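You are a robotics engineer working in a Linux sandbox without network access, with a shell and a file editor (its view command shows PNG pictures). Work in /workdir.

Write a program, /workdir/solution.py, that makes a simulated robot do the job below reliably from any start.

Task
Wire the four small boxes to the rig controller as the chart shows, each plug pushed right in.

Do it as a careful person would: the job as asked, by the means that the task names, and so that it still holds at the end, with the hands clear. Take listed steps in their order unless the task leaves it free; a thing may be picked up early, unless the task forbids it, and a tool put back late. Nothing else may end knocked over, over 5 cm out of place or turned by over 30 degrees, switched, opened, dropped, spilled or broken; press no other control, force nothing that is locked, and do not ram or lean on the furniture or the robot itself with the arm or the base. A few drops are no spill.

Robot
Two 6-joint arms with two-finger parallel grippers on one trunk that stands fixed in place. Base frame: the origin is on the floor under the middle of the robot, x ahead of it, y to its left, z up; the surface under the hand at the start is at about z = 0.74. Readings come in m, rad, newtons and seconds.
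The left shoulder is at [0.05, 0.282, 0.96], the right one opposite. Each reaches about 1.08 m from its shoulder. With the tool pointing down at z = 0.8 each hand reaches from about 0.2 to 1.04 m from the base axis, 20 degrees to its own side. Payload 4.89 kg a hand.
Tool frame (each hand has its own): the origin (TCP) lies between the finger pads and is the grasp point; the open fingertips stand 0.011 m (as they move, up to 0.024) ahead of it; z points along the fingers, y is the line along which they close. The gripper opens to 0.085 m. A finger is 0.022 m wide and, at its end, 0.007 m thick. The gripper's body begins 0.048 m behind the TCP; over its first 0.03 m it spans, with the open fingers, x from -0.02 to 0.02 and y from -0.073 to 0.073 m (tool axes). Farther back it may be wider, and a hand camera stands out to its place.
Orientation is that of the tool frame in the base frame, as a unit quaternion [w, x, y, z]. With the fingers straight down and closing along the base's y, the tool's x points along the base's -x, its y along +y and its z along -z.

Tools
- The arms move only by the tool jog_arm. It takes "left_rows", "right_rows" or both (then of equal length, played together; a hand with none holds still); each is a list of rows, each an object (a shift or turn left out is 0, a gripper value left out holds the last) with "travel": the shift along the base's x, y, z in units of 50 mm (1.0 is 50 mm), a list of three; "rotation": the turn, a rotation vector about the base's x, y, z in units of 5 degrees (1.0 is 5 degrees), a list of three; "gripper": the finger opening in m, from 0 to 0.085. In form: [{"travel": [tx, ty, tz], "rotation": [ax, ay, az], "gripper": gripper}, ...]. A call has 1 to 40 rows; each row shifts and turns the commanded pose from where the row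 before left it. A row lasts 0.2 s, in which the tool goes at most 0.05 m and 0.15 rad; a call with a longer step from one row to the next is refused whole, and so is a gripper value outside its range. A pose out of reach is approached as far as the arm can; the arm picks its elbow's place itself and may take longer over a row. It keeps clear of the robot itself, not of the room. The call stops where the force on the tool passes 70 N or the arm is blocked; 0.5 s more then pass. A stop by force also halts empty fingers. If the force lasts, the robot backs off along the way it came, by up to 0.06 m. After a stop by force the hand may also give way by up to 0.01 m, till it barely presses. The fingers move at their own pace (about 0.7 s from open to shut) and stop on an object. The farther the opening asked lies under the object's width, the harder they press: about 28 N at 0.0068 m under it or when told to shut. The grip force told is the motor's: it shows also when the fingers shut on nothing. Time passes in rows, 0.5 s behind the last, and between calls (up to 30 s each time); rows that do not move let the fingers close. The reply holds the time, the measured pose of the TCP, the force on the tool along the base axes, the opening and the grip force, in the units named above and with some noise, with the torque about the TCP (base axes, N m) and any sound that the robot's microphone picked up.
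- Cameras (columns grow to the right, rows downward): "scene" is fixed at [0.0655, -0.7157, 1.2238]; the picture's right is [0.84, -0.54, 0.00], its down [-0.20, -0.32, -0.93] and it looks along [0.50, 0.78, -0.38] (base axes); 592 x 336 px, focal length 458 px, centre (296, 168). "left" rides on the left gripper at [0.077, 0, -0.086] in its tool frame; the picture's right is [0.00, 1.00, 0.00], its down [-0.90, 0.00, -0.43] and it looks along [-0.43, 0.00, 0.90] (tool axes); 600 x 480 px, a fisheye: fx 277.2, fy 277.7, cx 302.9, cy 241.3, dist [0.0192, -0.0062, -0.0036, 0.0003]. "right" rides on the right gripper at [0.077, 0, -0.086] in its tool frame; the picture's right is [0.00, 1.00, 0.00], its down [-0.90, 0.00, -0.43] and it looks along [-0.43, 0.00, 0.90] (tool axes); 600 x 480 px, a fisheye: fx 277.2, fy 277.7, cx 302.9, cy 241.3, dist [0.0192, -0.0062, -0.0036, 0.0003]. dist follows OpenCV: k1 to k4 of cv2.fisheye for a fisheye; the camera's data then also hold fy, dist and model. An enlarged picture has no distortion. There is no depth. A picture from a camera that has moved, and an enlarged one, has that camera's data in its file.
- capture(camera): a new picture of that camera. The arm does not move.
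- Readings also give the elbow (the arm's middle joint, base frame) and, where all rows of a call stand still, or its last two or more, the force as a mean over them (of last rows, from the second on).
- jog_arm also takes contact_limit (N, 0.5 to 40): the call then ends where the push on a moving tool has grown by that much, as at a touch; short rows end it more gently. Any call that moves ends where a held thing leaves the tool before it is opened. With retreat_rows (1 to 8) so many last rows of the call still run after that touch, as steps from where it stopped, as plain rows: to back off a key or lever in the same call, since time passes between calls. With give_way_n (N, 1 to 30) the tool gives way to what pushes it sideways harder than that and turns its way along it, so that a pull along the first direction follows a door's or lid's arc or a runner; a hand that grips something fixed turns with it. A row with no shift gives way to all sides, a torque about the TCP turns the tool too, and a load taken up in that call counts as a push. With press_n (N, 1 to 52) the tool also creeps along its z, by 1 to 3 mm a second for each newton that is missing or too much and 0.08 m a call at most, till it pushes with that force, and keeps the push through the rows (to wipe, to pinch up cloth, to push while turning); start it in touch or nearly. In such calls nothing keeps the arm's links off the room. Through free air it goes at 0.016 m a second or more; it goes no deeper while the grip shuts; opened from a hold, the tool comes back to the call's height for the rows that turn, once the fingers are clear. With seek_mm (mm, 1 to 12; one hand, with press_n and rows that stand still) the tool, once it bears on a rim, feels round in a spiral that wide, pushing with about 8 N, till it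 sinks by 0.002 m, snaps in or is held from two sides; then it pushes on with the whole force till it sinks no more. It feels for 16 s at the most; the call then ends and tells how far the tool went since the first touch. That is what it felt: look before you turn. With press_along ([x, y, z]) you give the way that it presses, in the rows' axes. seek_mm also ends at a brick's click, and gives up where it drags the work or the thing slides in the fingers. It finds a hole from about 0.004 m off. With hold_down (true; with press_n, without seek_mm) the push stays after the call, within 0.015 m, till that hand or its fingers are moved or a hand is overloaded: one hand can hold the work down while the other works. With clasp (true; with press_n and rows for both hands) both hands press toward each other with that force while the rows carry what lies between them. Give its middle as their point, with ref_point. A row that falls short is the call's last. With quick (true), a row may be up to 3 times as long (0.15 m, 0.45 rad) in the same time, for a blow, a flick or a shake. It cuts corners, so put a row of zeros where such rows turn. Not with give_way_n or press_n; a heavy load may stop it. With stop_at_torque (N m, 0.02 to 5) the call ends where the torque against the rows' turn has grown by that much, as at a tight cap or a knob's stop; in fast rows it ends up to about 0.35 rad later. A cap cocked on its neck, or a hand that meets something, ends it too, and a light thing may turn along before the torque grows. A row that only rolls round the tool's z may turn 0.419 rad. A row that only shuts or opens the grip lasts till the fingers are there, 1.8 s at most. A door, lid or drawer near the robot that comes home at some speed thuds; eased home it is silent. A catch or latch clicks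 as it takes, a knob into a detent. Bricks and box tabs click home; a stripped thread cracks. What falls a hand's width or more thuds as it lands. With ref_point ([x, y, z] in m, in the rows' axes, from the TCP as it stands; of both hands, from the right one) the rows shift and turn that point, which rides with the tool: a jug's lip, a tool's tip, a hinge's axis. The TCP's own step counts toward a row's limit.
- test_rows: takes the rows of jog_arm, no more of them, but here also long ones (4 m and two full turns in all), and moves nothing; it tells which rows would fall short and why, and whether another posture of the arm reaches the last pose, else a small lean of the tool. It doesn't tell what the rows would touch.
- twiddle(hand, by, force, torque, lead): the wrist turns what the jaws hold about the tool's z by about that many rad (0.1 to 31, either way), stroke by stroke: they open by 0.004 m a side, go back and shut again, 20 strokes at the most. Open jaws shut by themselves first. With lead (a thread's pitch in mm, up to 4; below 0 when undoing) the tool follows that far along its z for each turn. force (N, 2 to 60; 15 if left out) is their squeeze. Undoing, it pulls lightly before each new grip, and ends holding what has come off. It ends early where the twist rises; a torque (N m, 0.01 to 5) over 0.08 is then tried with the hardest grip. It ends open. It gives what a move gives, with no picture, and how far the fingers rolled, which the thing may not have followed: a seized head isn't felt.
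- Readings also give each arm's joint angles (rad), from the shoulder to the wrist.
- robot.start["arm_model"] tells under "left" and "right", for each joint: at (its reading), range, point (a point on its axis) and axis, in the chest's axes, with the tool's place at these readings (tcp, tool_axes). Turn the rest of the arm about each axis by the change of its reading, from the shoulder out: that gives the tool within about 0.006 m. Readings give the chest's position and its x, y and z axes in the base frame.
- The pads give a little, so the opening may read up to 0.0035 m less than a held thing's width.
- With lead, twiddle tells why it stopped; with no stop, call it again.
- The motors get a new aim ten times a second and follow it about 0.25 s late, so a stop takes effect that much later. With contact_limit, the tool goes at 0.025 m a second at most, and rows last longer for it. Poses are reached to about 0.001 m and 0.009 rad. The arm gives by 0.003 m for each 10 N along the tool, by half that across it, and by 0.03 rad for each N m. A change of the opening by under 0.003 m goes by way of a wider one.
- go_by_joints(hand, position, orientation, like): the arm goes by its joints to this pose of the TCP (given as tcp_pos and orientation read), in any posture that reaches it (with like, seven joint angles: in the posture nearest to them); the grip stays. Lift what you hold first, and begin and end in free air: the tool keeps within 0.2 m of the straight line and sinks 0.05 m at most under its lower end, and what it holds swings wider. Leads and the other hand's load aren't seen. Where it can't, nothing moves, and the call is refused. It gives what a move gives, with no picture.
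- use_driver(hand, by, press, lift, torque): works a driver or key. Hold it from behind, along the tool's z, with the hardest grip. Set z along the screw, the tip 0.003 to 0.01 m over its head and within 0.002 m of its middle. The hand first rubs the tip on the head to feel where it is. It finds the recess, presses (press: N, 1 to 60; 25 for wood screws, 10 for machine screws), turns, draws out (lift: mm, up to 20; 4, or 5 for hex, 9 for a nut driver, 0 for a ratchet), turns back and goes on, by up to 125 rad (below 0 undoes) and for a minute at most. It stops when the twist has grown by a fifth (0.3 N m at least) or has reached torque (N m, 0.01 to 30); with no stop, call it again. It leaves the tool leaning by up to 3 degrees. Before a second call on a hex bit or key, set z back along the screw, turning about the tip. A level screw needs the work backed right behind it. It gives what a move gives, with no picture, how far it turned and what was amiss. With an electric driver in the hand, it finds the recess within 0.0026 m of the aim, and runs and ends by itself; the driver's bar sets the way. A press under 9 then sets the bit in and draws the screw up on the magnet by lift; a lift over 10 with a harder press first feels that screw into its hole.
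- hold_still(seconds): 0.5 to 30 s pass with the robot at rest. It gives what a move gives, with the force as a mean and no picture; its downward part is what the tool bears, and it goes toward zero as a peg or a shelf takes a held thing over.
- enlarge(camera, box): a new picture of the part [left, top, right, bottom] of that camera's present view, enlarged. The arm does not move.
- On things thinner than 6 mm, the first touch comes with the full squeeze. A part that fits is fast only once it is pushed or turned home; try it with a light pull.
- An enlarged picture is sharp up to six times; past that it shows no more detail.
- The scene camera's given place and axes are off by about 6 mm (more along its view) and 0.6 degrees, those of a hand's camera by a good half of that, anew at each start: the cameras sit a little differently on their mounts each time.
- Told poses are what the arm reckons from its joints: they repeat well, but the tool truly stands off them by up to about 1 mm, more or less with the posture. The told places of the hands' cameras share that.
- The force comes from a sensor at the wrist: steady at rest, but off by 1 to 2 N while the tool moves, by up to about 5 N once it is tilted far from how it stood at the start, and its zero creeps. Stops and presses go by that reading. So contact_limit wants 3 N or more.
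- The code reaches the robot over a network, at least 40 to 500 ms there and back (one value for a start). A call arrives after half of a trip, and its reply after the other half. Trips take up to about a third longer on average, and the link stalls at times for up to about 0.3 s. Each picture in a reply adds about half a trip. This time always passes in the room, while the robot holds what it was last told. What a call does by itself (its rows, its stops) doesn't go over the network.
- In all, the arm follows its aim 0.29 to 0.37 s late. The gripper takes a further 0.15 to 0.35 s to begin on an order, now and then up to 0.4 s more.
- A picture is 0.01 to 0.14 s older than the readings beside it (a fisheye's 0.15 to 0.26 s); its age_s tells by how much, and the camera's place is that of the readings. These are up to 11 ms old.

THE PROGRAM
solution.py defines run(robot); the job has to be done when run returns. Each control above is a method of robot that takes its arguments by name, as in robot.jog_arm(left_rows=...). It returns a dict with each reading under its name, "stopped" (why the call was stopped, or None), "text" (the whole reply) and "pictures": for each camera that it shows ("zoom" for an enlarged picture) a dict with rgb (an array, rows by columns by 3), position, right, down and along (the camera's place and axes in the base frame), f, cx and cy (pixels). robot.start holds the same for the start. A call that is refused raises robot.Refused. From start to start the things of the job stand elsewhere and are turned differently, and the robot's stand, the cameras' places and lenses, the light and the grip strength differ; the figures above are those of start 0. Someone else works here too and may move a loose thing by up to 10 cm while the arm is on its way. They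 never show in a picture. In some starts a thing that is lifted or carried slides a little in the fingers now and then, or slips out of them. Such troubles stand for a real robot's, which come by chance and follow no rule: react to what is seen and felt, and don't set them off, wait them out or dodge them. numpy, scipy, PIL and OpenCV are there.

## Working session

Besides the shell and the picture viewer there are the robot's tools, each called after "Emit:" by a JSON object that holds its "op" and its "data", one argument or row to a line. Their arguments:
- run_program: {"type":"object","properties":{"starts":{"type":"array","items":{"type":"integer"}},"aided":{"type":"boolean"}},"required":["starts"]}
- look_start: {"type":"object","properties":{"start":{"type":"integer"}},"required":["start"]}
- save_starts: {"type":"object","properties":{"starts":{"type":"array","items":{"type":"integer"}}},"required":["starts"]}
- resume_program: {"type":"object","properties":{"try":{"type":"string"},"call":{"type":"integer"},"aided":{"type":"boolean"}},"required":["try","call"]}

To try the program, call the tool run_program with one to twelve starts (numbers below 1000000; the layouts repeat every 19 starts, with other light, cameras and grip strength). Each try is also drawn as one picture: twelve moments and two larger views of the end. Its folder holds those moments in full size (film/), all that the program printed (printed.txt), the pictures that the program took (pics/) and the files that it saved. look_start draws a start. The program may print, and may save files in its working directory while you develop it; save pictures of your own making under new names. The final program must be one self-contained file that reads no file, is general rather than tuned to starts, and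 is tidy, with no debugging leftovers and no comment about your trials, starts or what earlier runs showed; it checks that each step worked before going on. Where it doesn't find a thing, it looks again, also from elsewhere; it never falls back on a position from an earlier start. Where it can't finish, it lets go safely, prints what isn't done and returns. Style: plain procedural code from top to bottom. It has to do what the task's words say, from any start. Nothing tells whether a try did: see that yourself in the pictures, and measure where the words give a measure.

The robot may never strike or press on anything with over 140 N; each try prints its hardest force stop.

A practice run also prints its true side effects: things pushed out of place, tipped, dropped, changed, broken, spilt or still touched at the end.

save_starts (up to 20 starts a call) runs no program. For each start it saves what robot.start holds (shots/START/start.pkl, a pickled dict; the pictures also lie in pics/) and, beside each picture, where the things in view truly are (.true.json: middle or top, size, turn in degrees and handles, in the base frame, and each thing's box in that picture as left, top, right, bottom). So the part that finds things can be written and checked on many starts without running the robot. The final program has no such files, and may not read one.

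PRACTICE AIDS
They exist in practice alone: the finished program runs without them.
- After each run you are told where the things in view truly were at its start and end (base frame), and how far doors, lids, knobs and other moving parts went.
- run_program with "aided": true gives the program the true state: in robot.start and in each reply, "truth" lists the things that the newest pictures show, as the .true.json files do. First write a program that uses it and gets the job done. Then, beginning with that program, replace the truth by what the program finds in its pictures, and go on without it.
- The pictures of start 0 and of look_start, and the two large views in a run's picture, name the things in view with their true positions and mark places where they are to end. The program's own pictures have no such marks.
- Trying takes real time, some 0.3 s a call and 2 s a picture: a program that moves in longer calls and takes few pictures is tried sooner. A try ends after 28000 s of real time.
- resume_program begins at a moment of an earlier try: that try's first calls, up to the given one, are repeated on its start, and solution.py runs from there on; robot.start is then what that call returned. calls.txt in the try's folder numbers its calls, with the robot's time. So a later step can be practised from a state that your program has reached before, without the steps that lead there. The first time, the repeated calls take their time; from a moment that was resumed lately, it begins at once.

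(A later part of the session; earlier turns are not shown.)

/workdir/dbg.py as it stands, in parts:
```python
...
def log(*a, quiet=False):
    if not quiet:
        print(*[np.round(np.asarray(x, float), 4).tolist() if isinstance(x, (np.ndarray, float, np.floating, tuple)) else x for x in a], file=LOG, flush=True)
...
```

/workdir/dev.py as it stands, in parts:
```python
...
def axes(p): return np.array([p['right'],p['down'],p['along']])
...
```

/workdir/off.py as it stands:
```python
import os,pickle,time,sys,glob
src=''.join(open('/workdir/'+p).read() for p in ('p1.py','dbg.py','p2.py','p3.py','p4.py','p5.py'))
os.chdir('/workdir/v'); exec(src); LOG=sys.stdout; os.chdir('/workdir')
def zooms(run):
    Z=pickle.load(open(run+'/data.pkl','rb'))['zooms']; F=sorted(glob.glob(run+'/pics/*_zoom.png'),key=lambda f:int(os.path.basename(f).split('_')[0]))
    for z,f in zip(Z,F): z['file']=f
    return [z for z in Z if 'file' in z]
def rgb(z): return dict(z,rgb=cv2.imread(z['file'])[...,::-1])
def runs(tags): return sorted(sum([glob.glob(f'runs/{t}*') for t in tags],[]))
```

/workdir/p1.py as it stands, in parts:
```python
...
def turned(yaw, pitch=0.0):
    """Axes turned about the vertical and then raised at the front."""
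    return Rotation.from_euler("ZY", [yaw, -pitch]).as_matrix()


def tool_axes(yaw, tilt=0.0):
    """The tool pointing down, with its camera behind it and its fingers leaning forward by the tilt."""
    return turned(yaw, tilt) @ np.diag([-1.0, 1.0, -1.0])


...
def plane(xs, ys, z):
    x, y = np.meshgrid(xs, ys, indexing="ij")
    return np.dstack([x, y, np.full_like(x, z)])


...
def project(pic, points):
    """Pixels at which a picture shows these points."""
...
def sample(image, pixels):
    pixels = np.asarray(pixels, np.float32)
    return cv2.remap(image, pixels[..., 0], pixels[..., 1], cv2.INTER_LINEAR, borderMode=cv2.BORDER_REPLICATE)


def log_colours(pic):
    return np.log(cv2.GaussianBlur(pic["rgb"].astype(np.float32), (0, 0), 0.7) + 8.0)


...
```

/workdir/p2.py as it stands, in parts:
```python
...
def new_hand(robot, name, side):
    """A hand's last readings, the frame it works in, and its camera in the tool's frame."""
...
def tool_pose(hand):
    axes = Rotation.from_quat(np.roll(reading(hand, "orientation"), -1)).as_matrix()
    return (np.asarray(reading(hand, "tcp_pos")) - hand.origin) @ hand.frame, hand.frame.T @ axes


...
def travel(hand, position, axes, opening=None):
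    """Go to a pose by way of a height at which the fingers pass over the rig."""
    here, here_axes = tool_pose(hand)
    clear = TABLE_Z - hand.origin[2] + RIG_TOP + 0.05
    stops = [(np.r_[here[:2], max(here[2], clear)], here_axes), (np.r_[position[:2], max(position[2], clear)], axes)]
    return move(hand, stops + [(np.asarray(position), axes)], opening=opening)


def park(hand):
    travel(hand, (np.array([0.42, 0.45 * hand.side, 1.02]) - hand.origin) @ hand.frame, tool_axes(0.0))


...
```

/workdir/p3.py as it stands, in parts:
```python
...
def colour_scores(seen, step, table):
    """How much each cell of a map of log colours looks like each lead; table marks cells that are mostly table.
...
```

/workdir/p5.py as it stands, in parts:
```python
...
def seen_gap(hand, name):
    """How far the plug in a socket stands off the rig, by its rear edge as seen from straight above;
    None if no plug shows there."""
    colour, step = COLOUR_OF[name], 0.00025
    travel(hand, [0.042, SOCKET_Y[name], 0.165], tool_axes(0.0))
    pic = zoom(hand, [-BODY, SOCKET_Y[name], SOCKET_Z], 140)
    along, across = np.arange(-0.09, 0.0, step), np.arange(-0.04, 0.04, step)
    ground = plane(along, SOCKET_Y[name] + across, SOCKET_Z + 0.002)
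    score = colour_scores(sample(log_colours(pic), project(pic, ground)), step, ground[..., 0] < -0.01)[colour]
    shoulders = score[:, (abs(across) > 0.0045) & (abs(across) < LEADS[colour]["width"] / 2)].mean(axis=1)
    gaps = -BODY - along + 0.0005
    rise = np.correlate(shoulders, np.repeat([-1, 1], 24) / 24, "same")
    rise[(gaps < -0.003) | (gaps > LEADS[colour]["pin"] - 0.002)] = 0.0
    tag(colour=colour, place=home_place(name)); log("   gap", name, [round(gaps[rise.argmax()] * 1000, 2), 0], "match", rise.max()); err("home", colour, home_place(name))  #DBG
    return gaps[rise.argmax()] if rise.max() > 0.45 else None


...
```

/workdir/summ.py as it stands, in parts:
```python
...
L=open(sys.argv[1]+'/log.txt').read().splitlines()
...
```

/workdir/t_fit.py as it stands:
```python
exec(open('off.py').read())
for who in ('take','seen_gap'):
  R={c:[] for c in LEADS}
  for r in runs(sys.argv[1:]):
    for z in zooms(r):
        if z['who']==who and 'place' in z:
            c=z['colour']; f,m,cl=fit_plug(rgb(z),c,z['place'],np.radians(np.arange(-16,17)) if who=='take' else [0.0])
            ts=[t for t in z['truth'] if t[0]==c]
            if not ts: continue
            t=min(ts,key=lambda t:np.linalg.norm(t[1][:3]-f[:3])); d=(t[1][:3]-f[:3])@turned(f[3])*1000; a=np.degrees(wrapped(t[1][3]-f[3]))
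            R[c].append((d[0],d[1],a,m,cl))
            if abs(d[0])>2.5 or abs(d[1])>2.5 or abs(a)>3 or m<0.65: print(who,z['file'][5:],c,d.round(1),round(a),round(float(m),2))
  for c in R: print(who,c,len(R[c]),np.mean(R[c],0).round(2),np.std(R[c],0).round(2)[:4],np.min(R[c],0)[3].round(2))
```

Emit:
{"op": "run_program", "data": {
  "starts": [1,12,10,5,2,3,6,7,8,9,11,13],
  "aided": true
}}

```text
start 1: the program ran to its end; ended at 553 s after 324 calls; force stops 0; side effects: none; picture: runs/009_start1/film.png
truly, at the start (base frame, m): blue lead middle [0.339, 0.259, 0.743]; blue plug middle [0.454, 0.245, 0.747], turned -118.0 degrees; blue plug middle [0.415, 0.171, 0.747], turned -118.0 degrees; white lead middle [0.387, 0.142, 0.743]; white plug middle [0.491, 0.121, 0.746], turned -125.0 degrees; white plug middle [0.444, 0.052, 0.746], turned -125.0 degrees; green lead middle [0.422, -0.091, 0.744]; green plug middle [0.528, -0.084, 0.747], turned -62.0 degrees; green plug middle [0.492, -0.007, 0.747], turned -63.0 degrees; orange lead middle [0.37, -0.179, 0.743]; orange plug middle [0.461, -0.233, 0.746], turned -97.0 degrees; orange plug middle [0.472, -0.148, 0.747], turned -99.0 degrees; sensor leaflet middle [0.717, -0.6, 0.873], turned -90.0 degrees; diffuser ring middle [0.498, -0.4, 0.746], turned -90.0 degrees; sensor barrel middle [0.498, -0.48, 0.761], turned -90.0 degrees; wiring chart middle [0.835, -0.031, 0.873], turned -82.0 degrees
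truly, at the end (base frame, m): blue lead middle [0.47, 0.173, 0.767]; blue plug middle [0.567, 0.27, 0.78], turned -90.0 degrees; blue plug middle [0.567, 0.075, 0.78], turned -90.0 degrees; white lead middle [0.465, 0.115, 0.766]; white plug middle [0.556, 0.193, 0.781], turned -90.0 degrees; white plug middle [0.556, 0.035, 0.781], turned -91.0 degrees; green lead middle [0.465, -0.083, 0.767]; green plug middle [0.558, -0.163, 0.781], turned -90.0 degrees; green plug middle [0.558, -0.005, 0.781], turned -90.0 degrees; orange lead middle [0.465, -0.163, 0.766]; orange plug middle [0.556, -0.24, 0.781], turned -90.0 degrees; orange plug middle [0.556, -0.085, 0.781], turned -90.0 degrees; blue light board middle [0.392, -0.45, 0.76], turned -90.0 degrees; green light board middle [0.392, -0.402, 0.76], turned -90.0 degrees; red light board middle [0.392, -0.498, 0.76], turned -90.0 degrees; sensor barrel middle [0.498, -0.48, 0.761], turned -90.0 degrees
Done: all eight plugs are right in.

start 12: the program ran to its end; ended at 668 s after 323 calls; force stops 0; side effects: none; picture: runs/009_start12/film.png
truly, at the start (base frame, m): blue lead middle [0.297, 0.234, 0.742]; blue plug middle [0.399, 0.289, 0.747], turned -83.0 degrees; blue plug middle [0.41, 0.205, 0.748], turned -83.0 degrees; white lead middle [0.409, 0.208, 0.743]; white plug middle [0.506, 0.27, 0.746], turned -99.0 degrees; white plug middle [0.494, 0.187, 0.746], turned -99.0 degrees; green lead middle [0.397, 0.043, 0.743]; green plug middle [0.496, 0.0, 0.747], turned -90.0 degrees; green plug middle [0.496, 0.084, 0.747], turned -91.0 degrees; orange lead middle [0.359, -0.026, 0.744]; orange plug middle [0.465, -0.039, 0.746], turned -73.0 degrees; orange plug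 middle [0.441, 0.042, 0.747], turned -74.0 degrees; wiring chart middle [0.809, 0.174, 0.873], turned -89.0 degrees; diffuser ring middle [0.498, -0.3, 0.746], turned -90.0 degrees; green light board middle [0.392, -0.302, 0.76], turned -90.0 degrees
truly, at the end (base frame, m): blue lead middle [0.47, 0.272, 0.766]; blue plug middle [0.567, 0.37, 0.78], turned -90.0 degrees; blue plug middle [0.566, 0.175, 0.78], turned -90.0 degrees; white lead middle [0.471, 0.193, 0.764]; white plug middle [0.556, 0.293, 0.781], turned -89.0 degrees; white plug middle [0.556, 0.135, 0.781], turned -90.0 degrees; green lead middle [0.465, 0.017, 0.765]; green plug middle [0.558, -0.063, 0.78], turned -90.0 degrees; green plug middle [0.558, 0.095, 0.781], turned -90.0 degrees; orange lead middle [0.464, -0.062, 0.766]; orange plug middle [0.557, -0.14, 0.78], turned -91.0 degrees; orange plug middle [0.556, 0.015, 0.781], turned -90.0 degrees; red light board middle [0.392, -0.398, 0.76], turned -90.0 degrees; camera module middle [0.383, -0.475, 0.751], turned -85.0 degrees; blue light board middle [0.392, -0.35, 0.76], turned -90.0 degrees; sensor barrel middle [0.498, -0.38, 0.761], turned -90.0 degrees
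Done: all eight plugs are right in.

start 10: the program ran to its end; ended at 475 s after 293 calls; force stops 0; side effects: none; picture: runs/009_start10/film.png
truly, at the start (base frame, m): blue lead middle [0.379, 0.3, 0.743]; blue plug middle [0.476, 0.362, 0.747], turned -77.0 degrees; blue plug middle [0.494, 0.28, 0.747], turned -81.0 degrees; white lead middle [0.399, 0.196, 0.743]; white plug middle [0.505, 0.184, 0.746], turned -120.0 degrees; white plug middle [0.462, 0.112, 0.746], turned -120.0 degrees; green lead middle [0.39, -0.02, 0.743]; green plug middle [0.497, -0.037, 0.747], turned -76.0 degrees; green plug middle [0.477, 0.044, 0.747], turned -76.0 degrees; orange lead middle [0.438, -0.215, 0.743]; orange plug middle [0.544, -0.21, 0.746], turned -64.0 degrees; orange plug middle [0.508, -0.135, 0.746], turned -64.0 degrees; wiring chart middle [0.848, 0.094, 0.873], turned -100.0 degrees; diffuser ring middle [0.498, -0.35, 0.746], turned -90.0 degrees; green light board middle [0.392, -0.352, 0.76], turned -90.0 degrees; sensor barrel middle [0.498, -0.43, 0.761], turned -90.0 degrees
truly, at the end (base frame, m): blue lead middle [0.47, 0.222, 0.767]; blue plug middle [0.567, 0.32, 0.78], turned -90.0 degrees; blue plug middle [0.567, 0.125, 0.78], turned -90.0 degrees; white lead middle [0.465, 0.165, 0.765]; white plug middle [0.556, 0.243, 0.781], turned -90.0 degrees; white plug middle [0.556, 0.085, 0.781], turned -91.0 degrees; green lead middle [0.465, -0.034, 0.765]; green plug middle [0.558, -0.113, 0.78], turned -90.0 degrees; green plug middle [0.558, 0.045, 0.781], turned -90.0 degrees; orange lead middle [0.464, -0.113, 0.767]; orange plug middle [0.556, -0.19, 0.781], turned -90.0 degrees; orange plug middle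 [0.556, -0.035, 0.781], turned -90.0 degrees; red light board middle [0.392, -0.448, 0.76], turned -90.0 degrees; blue light board middle [0.392, -0.4, 0.76], turned -90.0 degrees; sensor barrel middle [0.498, -0.43, 0.761], turned -90.0 degrees; green light board middle [0.392, -0.352, 0.76], turned -90.0 degrees
Done: all eight plugs are right in.

start 5: the program ran to its end; ended at 552 s after 307 calls; force stops 0; side effects: none; picture: runs/009_start5/film.png
truly, at the start (base frame, m): blue lead middle [0.287, 0.239, 0.743]; blue plug middle [0.353, 0.335, 0.747], turned -56.0 degrees; blue plug middle [0.4, 0.265, 0.747], turned -56.0 degrees; white lead middle [0.31, 0.032, 0.743]; white plug middle [0.404, 0.081, 0.746], turned -86.0 degrees; white plug middle [0.41, -0.003, 0.746], turned -86.0 degrees; green lead middle [0.282, -0.006, 0.744]; green plug middle [0.383, -0.048, 0.747], turned -88.0 degrees; green plug middle [0.379, 0.037, 0.747], turned -90.0 degrees; orange lead middle [0.261, -0.155, 0.743]; orange plug middle [0.366, -0.178, 0.746], turned -79.0 degrees; orange plug middle [0.35, -0.096, 0.746], turned -79.0 degrees; wiring chart middle [0.723, 0.074, 0.873], turned -85.0 degrees; diffuser ring middle [0.398, -0.35, 0.746], turned -90.0 degrees; sensor barrel middle [0.398, -0.43, 0.761], turned -90.0 degrees; green light board middle [0.292, -0.352, 0.76], turned -90.0 degrees
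truly, at the end (base frame, m): blue lead middle [0.371, 0.222, 0.764]; blue plug middle [0.467, 0.32, 0.78], turned -90.0 degrees; blue plug middle [0.467, 0.125, 0.78], turned -90.0 degrees; white lead middle [0.364, 0.164, 0.768]; white plug middle [0.456, 0.243, 0.781], turned -89.0 degrees; white plug middle [0.456, 0.085, 0.781], turned -90.0 degrees; green lead middle [0.365, -0.034, 0.764]; green plug middle [0.458, -0.113, 0.78], turned -90.0 degrees; green plug middle [0.458, 0.045, 0.78], turned -90.0 degrees; orange lead middle [0.364, -0.113, 0.766]; orange plug middle [0.457, -0.19, 0.781], turned -90.0 degrees; orange plug middle [0.457, -0.035, 0.781], turned -90.0 degrees; sensor barrel middle [0.398, -0.43, 0.761], turned -90.0 degrees; red light board middle [0.292, -0.448, 0.76], turned -90.0 degrees; sensor leaflet middle [0.617, -0.55, 0.873], turned -90.0 degrees; diffuser ring middle [0.398, -0.35, 0.746], turned -90.0 degrees
Done: all eight plugs are right in.

start 2: the program ran to its end; ended at 496 s after 277 calls; force stops 0; side effects: none; picture: runs/009_start2/film.png
truly, at the start (base frame, m): blue lead middle [0.438, 0.268, 0.743]; blue plug middle [0.526, 0.344, 0.747], turned -70.0 degrees; blue plug middle [0.554, 0.265, 0.747], turned -70.0 degrees; white lead middle [0.423, 0.141, 0.743]; white plug middle [0.515, 0.194, 0.746], turned -84.0 degrees; white plug middle [0.524, 0.11, 0.746], turned -84.0 degrees; green lead middle [0.491, -0.04, 0.743]; green plug middle [0.597, -0.02, 0.747], turned -57.0 degrees; green plug middle [0.551, 0.05, 0.747], turned -57.0 degrees; orange lead middle [0.473, -0.223, 0.743]; orange plug middle [0.579, -0.239, 0.746], turned -75.0 degrees; orange plug middle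 [0.557, -0.158, 0.746], turned -75.0 degrees; green light board middle [0.442, -0.352, 0.76], turned -90.0 degrees; diffuser ring middle [0.548, -0.35, 0.746], turned -90.0 degrees; blue light board middle [0.442, -0.4, 0.76], turned -90.0 degrees; sensor barrel middle [0.548, -0.43, 0.761], turned -90.0 degrees
truly, at the end (base frame, m): blue lead middle [0.52, 0.222, 0.767]; blue plug middle [0.616, 0.32, 0.78], turned -90.0 degrees; blue plug middle [0.617, 0.125, 0.78], turned -90.0 degrees; white lead middle [0.515, 0.164, 0.764]; white plug middle [0.606, 0.243, 0.781], turned -90.0 degrees; white plug middle [0.606, 0.085, 0.78], turned -89.0 degrees; green lead middle [0.516, -0.033, 0.763]; green plug middle [0.608, -0.113, 0.781], turned -91.0 degrees; green plug middle [0.608, 0.045, 0.78], turned -90.0 degrees; orange lead middle [0.514, -0.113, 0.768]; orange plug middle [0.606, -0.19, 0.781], turned -90.0 degrees; orange plug middle [0.606, -0.035, 0.781], turned -90.0 degrees; red light board middle [0.442, -0.448, 0.76], turned -90.0 degrees; blue light board middle [0.442, -0.4, 0.76], turned -90.0 degrees; green light board middle [0.442, -0.352, 0.76], turned -90.0 degrees; camera module middle [0.433, -0.525, 0.751], turned -85.0 degrees
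Done: all eight plugs are right in.

start 3: the program ran to its end; ended at 466 s after 293 calls; force stops 0; side effects: none; picture: runs/009_start3/film.png
truly, at the start (base frame, m): blue lead middle [0.364, 0.264, 0.743]; blue plug middle [0.471, 0.309, 0.747], turned -88.0 degrees; blue plug middle [0.474, 0.225, 0.747], turned -88.0 degrees; white lead middle [0.379, 0.106, 0.743]; white plug middle [0.47, 0.16, 0.746], turned -83.0 degrees; white plug middle [0.481, 0.077, 0.746], turned -83.0 degrees; green lead middle [0.395, -0.02, 0.743]; green plug middle [0.495, -0.061, 0.747], turned -90.0 degrees; green plug middle [0.494, 0.023, 0.747], turned -90.0 degrees; orange lead middle [0.343, -0.214, 0.743]; orange plug middle [0.449, -0.224, 0.746], turned -72.0 degrees; orange plug middle [0.423, -0.144, 0.746], turned -72.0 degrees; wiring chart middle [0.761, 0.068, 0.873], turned -86.0 degrees; diffuser ring middle [0.448, -0.4, 0.746], turned -90.0 degrees; sensor leaflet middle [0.667, -0.6, 0.873], turned -90.0 degrees; sensor barrel middle [0.448, -0.48, 0.761], turned -90.0 degrees
truly, at the end (base frame, m): blue lead middle [0.42, 0.173, 0.767]; blue plug middle [0.517, 0.27, 0.78], turned -90.0 degrees; blue plug middle [0.517, 0.075, 0.78], turned -90.0 degrees; white lead middle [0.416, 0.115, 0.764]; white plug middle [0.506, 0.193, 0.781], turned -90.0 degrees; white plug middle [0.506, 0.036, 0.78], turned -90.0 degrees; green lead middle [0.416, -0.084, 0.764]; green plug middle [0.508, -0.163, 0.78], turned -90.0 degrees; green plug middle [0.508, -0.005, 0.78], turned -90.0 degrees; orange lead middle [0.414, -0.163, 0.767]; orange plug middle [0.507, -0.24, 0.781], turned -90.0 degrees; orange plug middle [0.506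, -0.085, 0.781], turned -90.0 degrees; sensor barrel middle [0.448, -0.48, 0.761], turned -90.0 degrees; blue light board middle [0.343, -0.45, 0.76], turned -90.0 degrees; green light board middle [0.343, -0.402, 0.76], turned -90.0 degrees; red light board middle [0.343, -0.498, 0.76], turned -90.0 degrees
Done: all eight plugs are right in.

start 6: the program ran to its end; ended at 545 s after 321 calls; force stops 0; side effects: none; picture: runs/009_start6/film.png
truly, at the start (base frame, m): blue lead middle [0.299, 0.297, 0.743]; blue plug middle [0.396, 0.36, 0.747], turned -78.0 degrees; blue plug middle [0.414, 0.278, 0.747], turned -78.0 degrees; white lead middle [0.325, 0.18, 0.743]; white plug middle [0.43, 0.163, 0.746], turned -123.0 degrees; white plug middle [0.385, 0.092, 0.746], turned -123.0 degrees; green lead middle [0.262, -0.046, 0.743]; green plug middle [0.367, -0.066, 0.747], turned -78.0 degrees; green plug middle [0.35, 0.016, 0.747], turned -78.0 degrees; orange lead middle [0.299, -0.182, 0.743]; orange plug middle [0.4, -0.216, 0.746], turned -85.0 degrees; orange plug middle [0.393, -0.132, 0.746], turned -85.0 degrees; wiring chart middle [0.767, 0.108, 0.873], turned -93.0 degrees; door lever middle [0.922, 0.611, 1.021], turned to -0.0 degrees (shut 0.0, open 40.0); diffuser ring middle [0.398, -0.35, 0.746], turned -90.0 degrees
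truly, at the end (base frame, m): blue lead middle [0.37, 0.222, 0.767]; blue plug middle [0.467, 0.32, 0.78], turned -90.0 degrees; blue plug middle [0.467, 0.125, 0.78], turned -90.0 degrees; white lead middle [0.365, 0.164, 0.764]; white plug middle [0.456, 0.243, 0.781], turned -90.0 degrees; white plug middle [0.456, 0.085, 0.78], turned -91.0 degrees; green lead middle [0.365, -0.034, 0.765]; green plug middle [0.458, -0.113, 0.78], turned -90.0 degrees; green plug middle [0.459, 0.045, 0.78], turned -90.0 degrees; orange lead middle [0.365, -0.113, 0.764]; orange plug middle [0.457, -0.19, 0.781], turned -90.0 degrees; orange plug middle [0.457, -0.035, 0.78], turned -90.0 degrees; sensor barrel middle [0.398, -0.43, 0.761], turned -90.0 degrees; red light board middle [0.292, -0.448, 0.76], turned -90.0 degrees; sensor leaflet middle [0.617, -0.55, 0.873], turned -90.0 degrees; diffuser ring middle [0.398, -0.35, 0.746], turned -90.0 degrees
truly, parts that move: door lever turns from 0 (shut) to 40 (open) degrees: -0 at the start, -0 to -0 on the way, -0 at the end
Done: all eight plugs are right in.

start 7: the program ran to its end; ended at 612 s after 339 calls; force stops 0; side effects: none; picture: runs/009_start7/film.png
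truly, at the start (base frame, m): blue lead middle [0.333, 0.219, 0.743]; blue plug middle [0.448, 0.231, 0.747], turned -105.0 degrees; blue plug middle [0.426, 0.15, 0.747], turned -105.0 degrees; white lead middle [0.394, 0.071, 0.743]; white plug middle [0.5, 0.076, 0.746], turned -110.0 degrees; white plug middle [0.471, -0.002, 0.746], turned -110.0 degrees; green lead middle [0.423, -0.061, 0.743]; green plug middle [0.496, -0.14, 0.747], turned -114.0 degrees; green plug middle [0.53, -0.064, 0.747], turned -114.0 degrees; orange lead middle [0.366, -0.232, 0.743]; orange plug middle [0.448, -0.3, 0.746], turned -106.0 degrees; orange plug middle [0.471, -0.22, 0.746], turned -106.0 degrees; wiring chart middle [0.832, -0.148, 0.873], turned -91.0 degrees; diffuser ring middle [0.498, -0.45, 0.746], turned -90.0 degrees; sensor barrel middle [0.498, -0.53, 0.761], turned -90.0 degrees; sensor leaflet middle [0.717, -0.65, 0.873], turned -90.0 degrees
truly, at the end (base frame, m): blue lead middle [0.47, 0.122, 0.767]; blue plug middle [0.567, 0.22, 0.78], turned -90.0 degrees; blue plug middle [0.567, 0.025, 0.78], turned -90.0 degrees; white lead middle [0.465, 0.065, 0.765]; white plug middle [0.556, 0.143, 0.781], turned -90.0 degrees; white plug middle [0.556, -0.015, 0.781], turned -91.0 degrees; green lead middle [0.465, -0.134, 0.766]; green plug middle [0.559, -0.213, 0.78], turned -90.0 degrees; green plug middle [0.558, -0.055, 0.781], turned -90.0 degrees; orange lead middle [0.465, -0.213, 0.764]; orange plug middle [0.557, -0.29, 0.78], turned -90.0 degrees; orange plug middle [0.557, -0.135, 0.781], turned -90.0 degrees; green light board middle [0.393, -0.452, 0.76], turned -90.0 degrees; blue light board middle [0.393, -0.5, 0.76], turned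 -90.0 degrees; red light board middle [0.393, -0.548, 0.76], turned -90.0 degrees; sensor barrel middle [0.498, -0.53, 0.761], turned -90.0 degrees
Done: all eight plugs are right in.

start 8: the program ran to its end; ended at 488 s after 278 calls; force stops 0; side effects: none; picture: runs/009_start8/film.png
truly, at the start (base frame, m): blue lead middle [0.416, 0.218, 0.743]; blue plug middle [0.527, 0.252, 0.747], turned -94.0 degrees; blue plug middle [0.521, 0.168, 0.747], turned -94.0 degrees; white lead middle [0.426, 0.073, 0.743]; white plug middle [0.525, 0.112, 0.746], turned -92.0 degrees; white plug middle [0.522, 0.028, 0.746], turned -92.0 degrees; green lead middle [0.373, -0.116, 0.743]; green plug middle [0.459, -0.182, 0.747], turned -105.0 degrees; green plug middle [0.48, -0.101, 0.747], turned -105.0 degrees; orange lead middle [0.413, -0.348, 0.743]; orange plug middle [0.516, -0.32, 0.746], turned -52.0 degrees; orange plug middle [0.464, -0.255, 0.746], turned -52.0 degrees; diffuser ring middle [0.498, -0.45, 0.746], turned -90.0 degrees; sensor barrel middle [0.498, -0.53, 0.761], turned -90.0 degrees; green light board middle [0.393, -0.452, 0.76], turned -90.0 degrees; blue light board middle [0.393, -0.5, 0.76], turned -90.0 degrees
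truly, at the end (base frame, m): blue lead middle [0.47, 0.123, 0.767]; blue plug middle [0.567, 0.22, 0.78], turned -90.0 degrees; blue plug middle [0.567, 0.025, 0.78], turned -90.0 degrees; white lead middle [0.465, 0.065, 0.766]; white plug middle [0.556, 0.143, 0.781], turned -90.0 degrees; white plug middle [0.556, -0.015, 0.781], turned -91.0 degrees; green lead middle [0.465, -0.133, 0.764]; green plug middle [0.558, -0.213, 0.78], turned -90.0 degrees; green plug middle [0.558, -0.055, 0.78], turned -90.0 degrees; orange lead middle [0.464, -0.212, 0.767]; orange plug middle [0.557, -0.29, 0.781], turned -90.0 degrees; orange plug middle [0.556, -0.135, 0.781], turned -90.0 degrees; green light board middle [0.393, -0.452, 0.76], turned -90.0 degrees; blue light board middle [0.393, -0.5, 0.76], turned -90.0 degrees; red light board middle [0.393, -0.548, 0.76], turned -90.0 degrees; sensor barrel middle [0.498, -0.53, 0.761], turned -90.0 degrees
Done: all eight plugs are right in.

start 9: the program ran to its end; ended at 446 s after 278 calls; force stops 0; side effects: none; picture: runs/009_start9/film.png
truly, at the start (base frame, m): blue lead middle [0.423, 0.249, 0.744]; blue plug middle [0.489, 0.345, 0.747], turned -55.0 degrees; blue plug middle [0.535, 0.273, 0.747], turned -56.0 degrees; white lead middle [0.475, 0.2, 0.743]; white plug middle [0.58, 0.214, 0.746], turned -106.0 degrees; white plug middle [0.557, 0.134, 0.746], turned -106.0 degrees; green lead middle [0.411, 0.067, 0.743]; green plug middle [0.478, -0.017, 0.747], turned -118.0 degrees; green plug middle [0.518, 0.057, 0.747], turned -118.0 degrees; orange lead middle [0.43, -0.097, 0.743]; orange plug middle [0.498, -0.179, 0.746], turned -117.0 degrees; orange plug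 middle [0.536, -0.104, 0.746], turned -117.0 degrees; diffuser ring middle [0.548, -0.35, 0.746], turned -90.0 degrees; green light board middle [0.442, -0.352, 0.76], turned -90.0 degrees; sensor barrel middle [0.548, -0.43, 0.761], turned -90.0 degrees; blue light board middle [0.442, -0.4, 0.76], turned -90.0 degrees
truly, at the end (base frame, m): blue lead middle [0.52, 0.222, 0.766]; blue plug middle [0.617, 0.32, 0.78], turned -90.0 degrees; blue plug middle [0.617, 0.125, 0.78], turned -90.0 degrees; white lead middle [0.515, 0.164, 0.765]; white plug middle [0.606, 0.243, 0.781], turned -90.0 degrees; white plug middle [0.606, 0.085, 0.781], turned -91.0 degrees; green lead middle [0.515, -0.034, 0.767]; green plug middle [0.608, -0.113, 0.78], turned -90.0 degrees; green plug middle [0.608, 0.045, 0.78], turned -90.0 degrees; orange lead middle [0.515, -0.113, 0.766]; orange plug middle [0.606, -0.19, 0.781], turned -90.0 degrees; orange plug middle [0.606, -0.035, 0.781], turned -90.0 degrees; red light board middle [0.442, -0.448, 0.76], turned -90.0 degrees; blue light board middle [0.442, -0.4, 0.76], turned -90.0 degrees; green light board middle [0.442, -0.352, 0.76], turned -90.0 degrees; camera module middle [0.433, -0.525, 0.751], turned -85.0 degrees
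Done: all eight plugs are right in.

start 11: the program ran to its end; ended at 525 s after 307 calls; force stops 0; side effects: none; picture: runs/009_start11/film.png
truly, at the start (base frame, m): blue lead middle [0.356, 0.15, 0.743]; blue plug middle [0.472, 0.157, 0.747], turned -108.0 degrees; blue plug middle [0.446, 0.077, 0.747], turned -108.0 degrees; white lead middle [0.308, 0.001, 0.743]; white plug middle [0.413, 0.015, 0.746], turned -105.0 degrees; white plug middle [0.391, -0.066, 0.746], turned -105.0 degrees; green lead middle [0.312, -0.136, 0.743]; green plug middle [0.396, -0.204, 0.747], turned -106.0 degrees; green plug middle [0.419, -0.123, 0.747], turned -106.0 degrees; orange lead middle [0.299, -0.363, 0.743]; orange plug middle [0.403, -0.338, 0.746], turned -53.0 degrees; orange plug middle [0.353, -0.271, 0.746], turned -53.0 degrees; sensor leaflet middle [0.667, -0.7, 0.873], turned -90.0 degrees; diffuser ring middle [0.448, -0.5, 0.746], turned -90.0 degrees; sensor barrel middle [0.448, -0.58, 0.761], turned -90.0 degrees; green light board middle [0.342, -0.502, 0.76], turned -90.0 degrees
truly, at the end (base frame, m): blue lead middle [0.42, 0.073, 0.765]; blue plug middle [0.517, 0.17, 0.78], turned -90.0 degrees; blue plug middle [0.515, -0.025, 0.78], turned -90.0 degrees; white lead middle [0.415, 0.014, 0.768]; white plug middle [0.506, 0.093, 0.781], turned -89.0 degrees; white plug middle [0.506, -0.065, 0.781], turned -90.0 degrees; green lead middle [0.415, -0.184, 0.765]; green plug middle [0.508, -0.263, 0.78], turned -90.0 degrees; green plug middle [0.508, -0.105, 0.781], turned -90.0 degrees; orange lead middle [0.414, -0.263, 0.767]; orange plug middle [0.506, -0.34, 0.781], turned -90.0 degrees; orange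 plug middle [0.506, -0.185, 0.781], turned -90.0 degrees; green light board middle [0.342, -0.502, 0.76], turned -90.0 degrees; diffuser ring middle [0.448, -0.5, 0.746], turned -90.0 degrees; blue light board middle [0.342, -0.55, 0.76], turned -90.0 degrees; sensor barrel middle [0.448, -0.58, 0.761], turned -90.0 degrees
Done: all eight plugs are right in.

start 13: the program ran to its end; ended at 523 s after 292 calls; force stops 0; side effects: none; picture: runs/009_start13/film.png
truly, at the start (base frame, m): blue lead middle [0.35, 0.308, 0.743]; blue plug middle [0.464, 0.292, 0.747], turned -119.0 degrees; blue plug middle [0.423, 0.219, 0.747], turned -119.0 degrees; white lead middle [0.317, 0.116, 0.743]; white plug middle [0.423, 0.107, 0.746], turned -118.0 degrees; white plug middle [0.383, 0.033, 0.746], turned -118.0 degrees; green lead middle [0.381, -0.062, 0.743]; green plug middle [0.488, -0.071, 0.747], turned -71.0 degrees; green plug middle [0.462, 0.009, 0.747], turned -71.0 degrees; orange lead middle [0.366, -0.215, 0.743]; orange plug middle [0.463, -0.26, 0.746], turned -92.0 degrees; orange plug middle [0.465, -0.176, 0.746], turned -92.0 degrees; wiring chart middle [0.826, -0.021, 0.873], turned -93.0 degrees; diffuser ring middle [0.448, -0.4, 0.746], turned -90.0 degrees; door lever middle [0.972, 0.561, 1.021], turned to -0.0 degrees (shut 0.0, open 40.0); sensor barrel middle [0.448, -0.48, 0.761], turned -90.0 degrees
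truly, at the end (base frame, m): blue lead middle [0.419, 0.172, 0.767]; blue plug middle [0.516, 0.27, 0.78], turned -90.0 degrees; blue plug middle [0.516, 0.075, 0.78], turned -90.0 degrees; white lead middle [0.415, 0.115, 0.764]; white plug middle [0.506, 0.193, 0.781], turned -90.0 degrees; white plug middle [0.506, 0.035, 0.78], turned -91.0 degrees; green lead middle [0.415, -0.084, 0.764]; green plug middle [0.508, -0.163, 0.78], turned -90.0 degrees; green plug middle [0.508, -0.005, 0.781], turned -90.0 degrees; orange lead middle [0.414, -0.163, 0.767]; orange plug middle [0.506, -0.24, 0.781], turned -90.0 degrees; orange plug middle [0.507, -0.085, 0.78], turned -90.0 degrees; sensor barrel middle [0.448, -0.48, 0.761], turned -90.0 degrees; blue light board middle [0.342, -0.45, 0.76], turned -90.0 degrees; green light board middle [0.342, -0.402, 0.76], turned -90.0 degrees; red light board middle [0.342, -0.498, 0.76], turned -90.0 degrees
truly, parts that move: door lever turns from 0 (shut) to 40 (open) degrees: -0 at the start, -0 to -0 on the way, -0 at the end
Done: all eight plugs are right in.
```

```bash
cd /workdir
sed -i 's/elif w\[0\]==.gap.: out+=.*/elif w[0]=="gap": out+=" gap"+w[2][1:-1]+("" if float(w[-1])>0.6 else "(m%s)"%w[-1][:4])/' summ.py
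for s in 11 13 12 7; do echo "== $s"; python summ.py runs/009_start$s | sed -e 's/b\[.*o\[[^]]*\]\(L[0-9]*\)\?//' | cut -c1-330; done
```

```text
== 11

0  c1.1 => w0@-173,101 HOV0.56 o18.0 touch(z26)
1  c0.0 => g1 o15.8 snap gapnp.float64(-0.25)
2  o>g+1 c1.6 => g0@-156,-68 o15.8 touch(z27)
3  g>o-1 c0.0 => b1 o15.1 snap short0.6344 gapnp.float64(0.75) {match white [-0.1715, 0.1025] 0.6708}
4  b>w-1 g>o-1 c0.0 => b0 o15.1 snap gapnp.float64(-0.25)
5  g>o-1 c0.1 => g0 o15.8 snap short0.1628 gapnp.float64(0.25)
6  c0.0 => o0 o13.3 snap short-0.1476 gapnp.float64(-0.25)
7  o>g+1 c0.0 => o1 o13.3 snap gapnp.float64(-0.5)
8  o>g+1 c0.1 => w0 HOV0.59 o18.0 snap gapnp.float64(-0.0)
9  w>b+1 o>g+1 c0.0 => w1 HOV0.57 o18.0 snap gapnp.float64(-0.25)
10  w>b+1 o>g+1 gapnp.float64(-0.25) gapnp.float64(0.75) gapnp.float64(-0.0) gapnp.float64(-0.0) gapnp.float64(0.25) gapnp.float64(-0.25) gapnp.float64(-0.25) gapnp.float64(-0.5)
== 13

0  c2.1 => o0@-115,-221 o13.2
1  c1.0 => g1 o16.1 snap gapnp.float64(-0.25)
2  c1.0 => g0 o16.1 snap gapnp.float64(-0.5)
3  c1.0 => w1 HOV0.60 o18.0 snap gapnp.float64(-0.0)
4  c0.8 => w0 HOV0.66 o18.0 snap gapnp.float64(0.5)
5  w>b+1 c0.0 => b1 o14.7 snap gapnp.float64(-0.0)
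6  b>w-1 c0.0 => b0 o14.7 snap short-0.0775 gapnp.float64(1.0)
7  b>w-1 c0.1 => o0 o13.2 snap gapnp.float64(-0.75)
8  b>w-1 o>g+1 c0.0 => o1 o12.8 snap gapnp.float64(-0.0)
9  b>w-1 o>g+1 gapnp.float64(0.5) gapnp.float64(-0.0) gapnp.float64(0.5) gapnp.float64(-0.25) gapnp.float64(-0.5) gapnp.float64(-0.25) gapnp.float64(-0.5) gapnp.float64(-0.0)
== 12

0  b>w-1 o>g+1 c6.2 => g0@-130,17 o15.9
1  b>w-1 o>g+1 c3.7 => b1@-190,99 o15.1 touch(z28)
2  b>w-1 o>g+1 c2.3 => o1 o13.3 snap gapnp.float64(-0.5)
3  b>w-1 o>g+1 c2.3 => g1 o15.9 snap gapnp.float64(-0.25)
4  b>w-1 o>g+1 c2.0 => b1@-193,-2 high o15.7
5  o>g+1 c0.6 => w0 HOV0.64 o18.3 snap gapnp.float64(-0.0)
6  o>g+1 c0.6 => o0 o12.8 snap gapnp.float64(-0.5)
7  o>g+1 c0.4 => g0 o15.9 snap gapnp.float64(-0.25)
8  o>g+1 c0.3 => w1 HOV0.62 o18.0 snap gapnp.float64(-0.25)
9  o>g+1 c0.5 => b1 o15.1 snap short0.3035 gapnp.float64(0.25)
10  b>w-1 o>g+1 c0.0 => b0 o15.1 JOGF [-2.5, -0.7, 0.1] 0.0148 ['went: [0.0091, 0.0, 0.0016]', 'stopped in row 3 (left hand): it sank and bears again, short3.0461 snap gapnp.float64(-0.75)
11  b>w-1 o>g+1 gapnp.float64(-0.75) gapnp.float64(0.25) gapnp.float64(-0.0) gapnp.float64(-0.25) gapnp.float64(-0.5) gapnp.float64(-0.25) gapnp.float64(-0.5) gapnp.float64(-0.25)
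== 7

0  c1.1 => g1@-103,-55 o15.9
1  c0.1 => o1 o12.9 snap gapnp.float64(-1.0)
2  c0.1 => o0 o13.2 snap short-0.2873 gapnp.float64(-0.5)
3  c0.2 => g1 o15.9 snap gapnp.float64(-0.5)
4  g>o-1 c0.1 => g0 o15.9 snap gapnp.float64(-0.5)
5  g>o-1 c0.1 => w1 HOV0.60 o18.0 snap gapnp.float64(0.25)
6  g>o-1 c0.1 => b1 o14.7 JOGF [-0.5, 0.0, -0.4] 0.0147 ['went: [0.0099, 0.0004, 0.0012]', 'stopped in row 3 (left hand): it sank and bears aga short2.4755 snap gapnp.float64(-0.25)
7  b>w-1 g>o-1 c0.1 => w0 HOV0.69 o18.0 snap gapnp.float64(-0.0)
8  b>w-1 g>o-1 c0.0 => b0 o15.3 JOGF [-1.8, 0.3, 0.6] 0.0147 ['went: [0.0098, 0.0004, 0.0014]', 'stopped in row 3 (left hand): it sank and bears agai short2.4395 snap gapnp.float64(-0.75)
9  b>w-1 g>o-1 gapnp.float64(-0.75) gapnp.float64(-0.5) gapnp.float64(0.25) gapnp.float64(0.5) gapnp.float64(-0.0) gapnp.float64(-0.25) gapnp.float64(-0.75) gapnp.float64(-0.25) RESEAT STOP o13.2 JOGF [-35.5, -0.2, 6.2] 0.0129 [] gapnp.float64(-1.0)
10  b>w-1 g>o-1 gapnp.float64(-0.75) gapnp.float64(-0.25) gapnp.float64(0.25) gapnp.float64(0.25) gapnp.float64(-0.0) gapnp.float64(-0.5) gapnp.float64(-0.5) gapnp.float64(-1.0)
```

```bash
cd /workdir && sed -i 's/\[round(gaps\[rise.argmax()\] \* 1000, 2), 0\]/np.r_[gaps[rise.argmax()] * 1000, 0]/' p5.py && sed -i 's/^L=open(sys.argv\[1\]+.\/log.txt.).read()/L=re.sub(r"np.float64\\((.*?)\\)",r"\\1",open(sys.argv[1]+"\/log.txt").read())/' summ.py && cat > sm.sh <<'EOF'
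# sm.sh NNN starts... : one compact line per try
n=$1; shift
for s in "$@"; do echo -n "== $s:"; python summ.py runs/${n}_start$s | sed -e 's/b\[.*o\[[^]]*\]\(L[0-9]*\)\?/&~/' | awk -F'~' '{u=($1 ~ /UNSEEN|\?/)?$1:""; printf "%s%s |", u, (NF>1?$2:$0)}' | sed -e 's/ [bwgo]>[bwgo][-+]1//g' -e 's/ snap//g' -e 's/ gap-\?0\.\(0\|25\|5\)\b//g' -e 's/ o1[2-8]\.[0-9]//g' -e "s/JOGF [^']*'went[^|]*short\([1-9]\)/s\1/g" -e 's/ => / /g' -e 's/\([0-9]\.[0-9]\)[0-9][0-9]\+/\1/g'; echo; done
EOF
bash sm.sh 009 1 10 5 2 3 6 8 9
```

```text
== 1: | c4.1 o0@-130,-113 high | c1.7 b0@-186,250 | c1.6 w0@-62,196 HOV0.61 | c0.2 g1 | c0.2 b0 s1.1 | c0.1 b1 s9.5 | c0.1 w1 HOV0.59 | c0.2 o1 | c0.2 o0 | c0.0 g0 | c0.1 w0 | |
== 10: | c1.1 o0@-129,-245 | c0.1 g1 HELD [2.6, -0.2, 0.1] 0.0 tilt 90 thick 15 short-0.2 | c0.1 w1 HOV0.62 {match orange [-0.0, -0.2] 0.6} | c0.1 w0 HOV0.63 | c0.0 g0 | c0.0 b1 | c0.0 b0 s3.2 | c0.1 o1 | c0.1 o0 | gap-0.75 |
== 5: | c3.5 g0@-175,17 touch(z29) | c1.3 o0@-177,-205 touch(z26) | c0.2 b1 | c0.0 w0 | c0.0 w1 HOV0.62 | c0.0 b0 | c0.1 o1 | c0.7 g0 HELD [2.4, 0.2, -0.2] 0.0 tilt 89 thick 14 short-0.1 gap-0.75 | c0.6 g1 gap-0.75 | c0.2 o0 gap-1.0 | gap0.75 gap-0.75(m0.57) |
== 2: | c0.1 g0 | c0.1 w1 HOV0.66 | c0.1 b1 | c0.1 g1 | c0.1 o0 | c0.1 o1 short0.1 | c0.1 w0 HOV0.64 | c0.0 b0 short-0.1 gap0.75 | gap0.75 gap1.0 |
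== 3: | c1.1 o0@-146,-208 | c0.0 g0 | c0.0 g1 | c0.0 w1 HOV0.66 touch(z26) | c0.0 b1 | c0.0 b0 | c0.0 w0 HOV0.68 | c0.1 o0 | c0.0 o1 | |
== 6: | c2.0 g1@-194,-134 touch(z27) | c1.1 w1 HOV0.58 | c1.4 b1@-146,202 | c0.5 o1 | c0.3 w0 HOV0.61 | c0.3 o0 gap-0.75 | c0.1 g1 | c0.0 g0 | c0.1 b1 | c0.2 b1 | c0.3 b1 | c0.0 b0 | gap-0.75 gap-0.75 |
== 8: | c0.0 g1 short-0.2 | c0.0 g0 | c0.0 o0 | c0.0 o1 short-0.2 | c0.0 w1 HOV0.66 | c0.0 b1 | c0.0 b0 s1.5 | c0.0 w0 | gap-1.0 |
== 9: | c0.0 o1 | c0.0 o0 | c0.0 g1 | c0.0 g0 short0.1 | c0.0 w1 HOV0.63 | c0.0 b1 | c0.3 b0 s2.3 | c0.0 w0 | |
```

```bash
cd /workdir && sed -i "s/for who in ('take','seen_gap')/for who in ('take',)/; s/or m<0.65/or m<0.6/" t_fit.py && python t_fit.py 009
```

```text
take 009_start1/pics/220_zoom.png white [-0.4 -0.   0. ] -2 0.59
take 009_start11/pics/089_zoom.png white [ 1.4 -0.4 -0.1] 1 0.56
take 009_start11/pics/274_zoom.png white [ 0.7 -0.3 -0.1] -1 0.59
take 009_start11/pics/298_zoom.png white [ 1.3 -0.2 -0.1] 1 0.57
take 009_start5/pics/276_zoom.png green [ 0.7  2.9 -0.4] -1 0.77
take 009_start6/pics/108_zoom.png white [0.4 0.8 0.5] 2 0.58
take 009_start7/pics/213_zoom.png white [ 0.2  0.3 -0.2] 0 0.6
take blue 28 [ 0.46 -0.03  0.14  0.79  0.04] [0.48 0.63 0.83 0.01] 0.77
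take white 26 [ 0.73  0.02 -0.27  0.64  0.  ] [0.53 0.55 1.37 0.05] 0.56
take green 29 [ 0.17 -0.11  0.17  0.78  0.  ] [1.04 1.21 1.23 0.02] 0.74
take orange 30 [ 0.12 -0.37  0.53  0.83  0.03] [1.05 1.03 0.88 0.03] 0.76
```

```bash
cd /workdir && awk '/^survey 8/,/^survey 11/' runs/009_start6/log.txt | cut -c1-230; cat > t_w.py <<'EOF'
exec(open('off.py').read())
ims=[]
for r in runs(sys.argv[1:]):
    for z in zooms(r):
        if z['who']=='take' and z.get('colour')=='white' and 'place' in z and len(ims)<16 and (r[-1] in '1368' ):
            place=z['place']; axes=turned(place[3]); pic=rgb(z)
            pic = dict(pic, position=(pic["position"] - place[:3]) @ axes, axes=axes.T @ pic["axes"])
            ground = plane(*[np.arange(-100, 101) * 0.0005] * 2, 0.0)
            sc = colour_scores(sample(log_colours(pic), project(pic, ground)), 0.0005, ground[..., 0] < 0.01)['white']
            im=sample(pic['rgb'],project(pic,ground))[...,::-1]
            ims.append(np.vstack([im[::-1,::-1],np.dstack([np.uint8(sc*255)]*3)[::-1,::-1]]))
while len(ims)%8: ims.append(ims[0]*0)
cv2.imwrite('v/a.png',np.vstack([np.hstack(ims[k:k+8]) for k in range(0,len(ims),8)]))
EOF
python t_w.py 009
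```

```text
survey 8 391.9 b[(-90,295,5),(-143,198,-10)]L306 w['in','in']L318 g['in','in']L316 o['in','in']L315
   cross green 62 over orange 43 -1 [0.1732, 0.0]
   plan 3 cost 0.1
MOVE blue 1 in
survey 9 406.7 b[(-88,293,5),(-141,198,-10)]L306 w['in','in']L315 g['in','in']L313 o['in','in']L313
   cross green 62 over orange 43 -1 [0.6084, 0.0]
   plan 3 cost 0.2
MOVE blue 1 in
survey 10 418.7 b[(-88,293,5),(-141,198,-10)]L306 w['in','in']L315 g['in','in']L313 o['in','in']L312
   cross green 63 over orange 43 -1 [0.9442, 0.0]
   plan 3 cost 0.3
MOVE blue 1 in
   hover blue [-0.1419, 0.1981, 0.0075, -0.1571] match 0.7653 clutter False tilt 6.0
      true-hover [-0.1, 1.2, -0.0] -1.0 tilt 90 thick 15
      shut [-0.15, 0.2, 0.0257] 0.0148 19.6 [0.4, 0.2, 0.9]
      true-held [-0.5, -0.5, 0.5] 0.0 tilt 90 thick 16
      jog 453.7 [-0.0221, 0.0603, 0.0588] F [-0.9, 0.6, 0.2] 0.0148 ['the left tool went since the first touch: [0.0143, 0.0, 0.0001]', 'heard: snap', 'stopped in row 3 (left hand): it sank and bears again, or is held from two sid
      short [-2.1848, -0.3153, -0.5838]
   gap B [np.float64(-0.25), 0] match 0.8624
      true-home [0.0, 0.5, 0.5] 0.0 tilt 90 thick 16
survey 11 464.3 b[(-88,267,55),'in']L310 w['in','in']L312 g['in','in']L313 o['in','in']L313
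```

View /workdir/v/a.png

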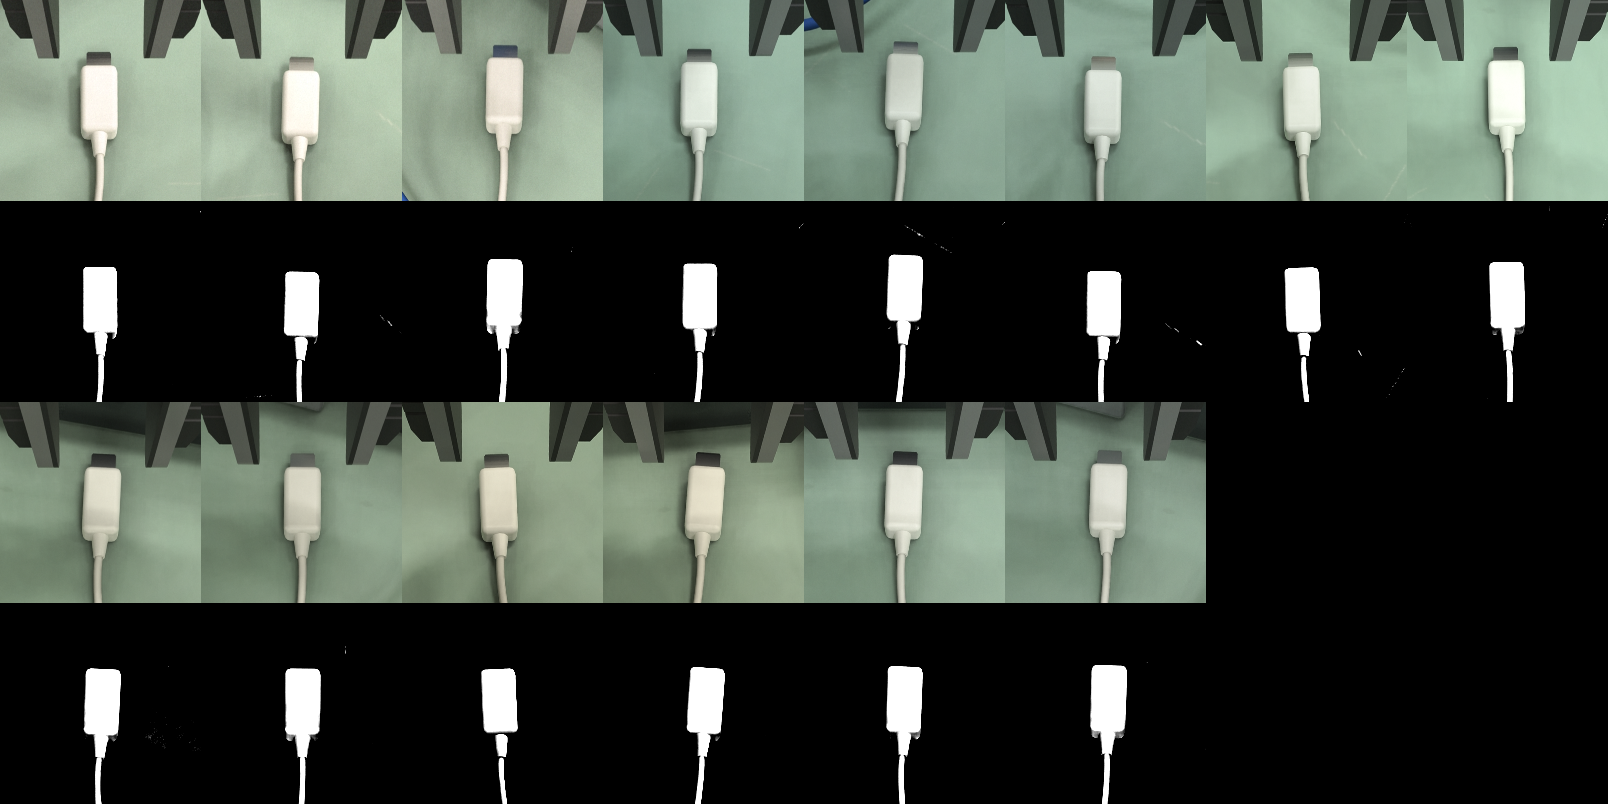

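```bash
cd /workdir && grep -n "" runs/009_start6/calls.txt | sed -n '240,262p' | cut -c1-260; cp solution.py old/sol009.py; cat p1.py dbg.py p2.py > solution.py; cat >> solution.py <<'EOF'


def run(robot):
    hands = [new_hand(robot, "left", 1), new_hand(robot, "right", -1)]
    for hand in hands:
        park(hand)
    hand = hands[0]
    travel(hand, [0.42, 0.2, 0.885], tool_axes(0.0))
    shown = set()
    for yaw in (-60, -30, 0, 30, 60):
        for tilt in (0, 6, 14):
            line = ""
            for y in (-0.05, 0.05, 0.15, 0.25, 0.35, 0.45):
                least = None
                for x in np.arange(0.36, 0.17, -0.02):
                    rows = []
                    stops = [(np.array([x, y, 0.885]), tool_axes(np.radians(yaw), np.radians(tilt))), (np.array([x, y, 0.766]), tool_axes(np.radians(yaw), np.radians(tilt)))]
                    for (p, a), (q, b) in zip([tool_pose(hand)] + stops, stops):
                        rows.append({"travel": ((q - p) / 0.05).tolist(), "rotation": (np.degrees(Rotation.from_matrix(b @ a.T).as_rotvec()) / 5).tolist()})
                    t = robot.test_rows(left_rows=rows)["text"]
                    key = "".join(c for c in t if not c.isdigit())[:200]
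                    if key not in shown and len(shown) < 12:
                        shown.add(key); log("TEXT", x, y, yaw, tilt, t[:500])
                    if "short" in t and "no row" not in t.lower() and "none" not in t.lower():
                        break
                    least = x
                line += " %s" % ("---" if least is None else "%.2f" % least)
            log("yaw", yaw, "tilt", tilt, line)
EOF
```

```text
240:240 406.7 s enlarge
241:241 410.7 s jog_arm
242:242 413.6 s jog_arm
243:243 416.5 s jog_arm
244:244 417.6 s hold_still
245:245 417.6 s enlarge
246:246 418.7 s hold_still
247:247 418.8 s enlarge
248:248 422.5 s jog_arm
249:249 425.6 s jog_arm
250:250 426.7 s hold_still
251:251 426.8 s enlarge
252:252 427.8 s jog_arm
253:253 430.7 s jog_arm
254:254 432.0 s jog_arm
255:255 442.8 s jog_arm
256:256 443.8 s hold_still
257:257 443.9 s enlarge
258:258 445.1 s jog_arm
259:259 453.7 s jog_arm
260:260 455.0 s jog_arm
261:261 456.7 s jog_arm
262:262 458.2 s jog_arm
```

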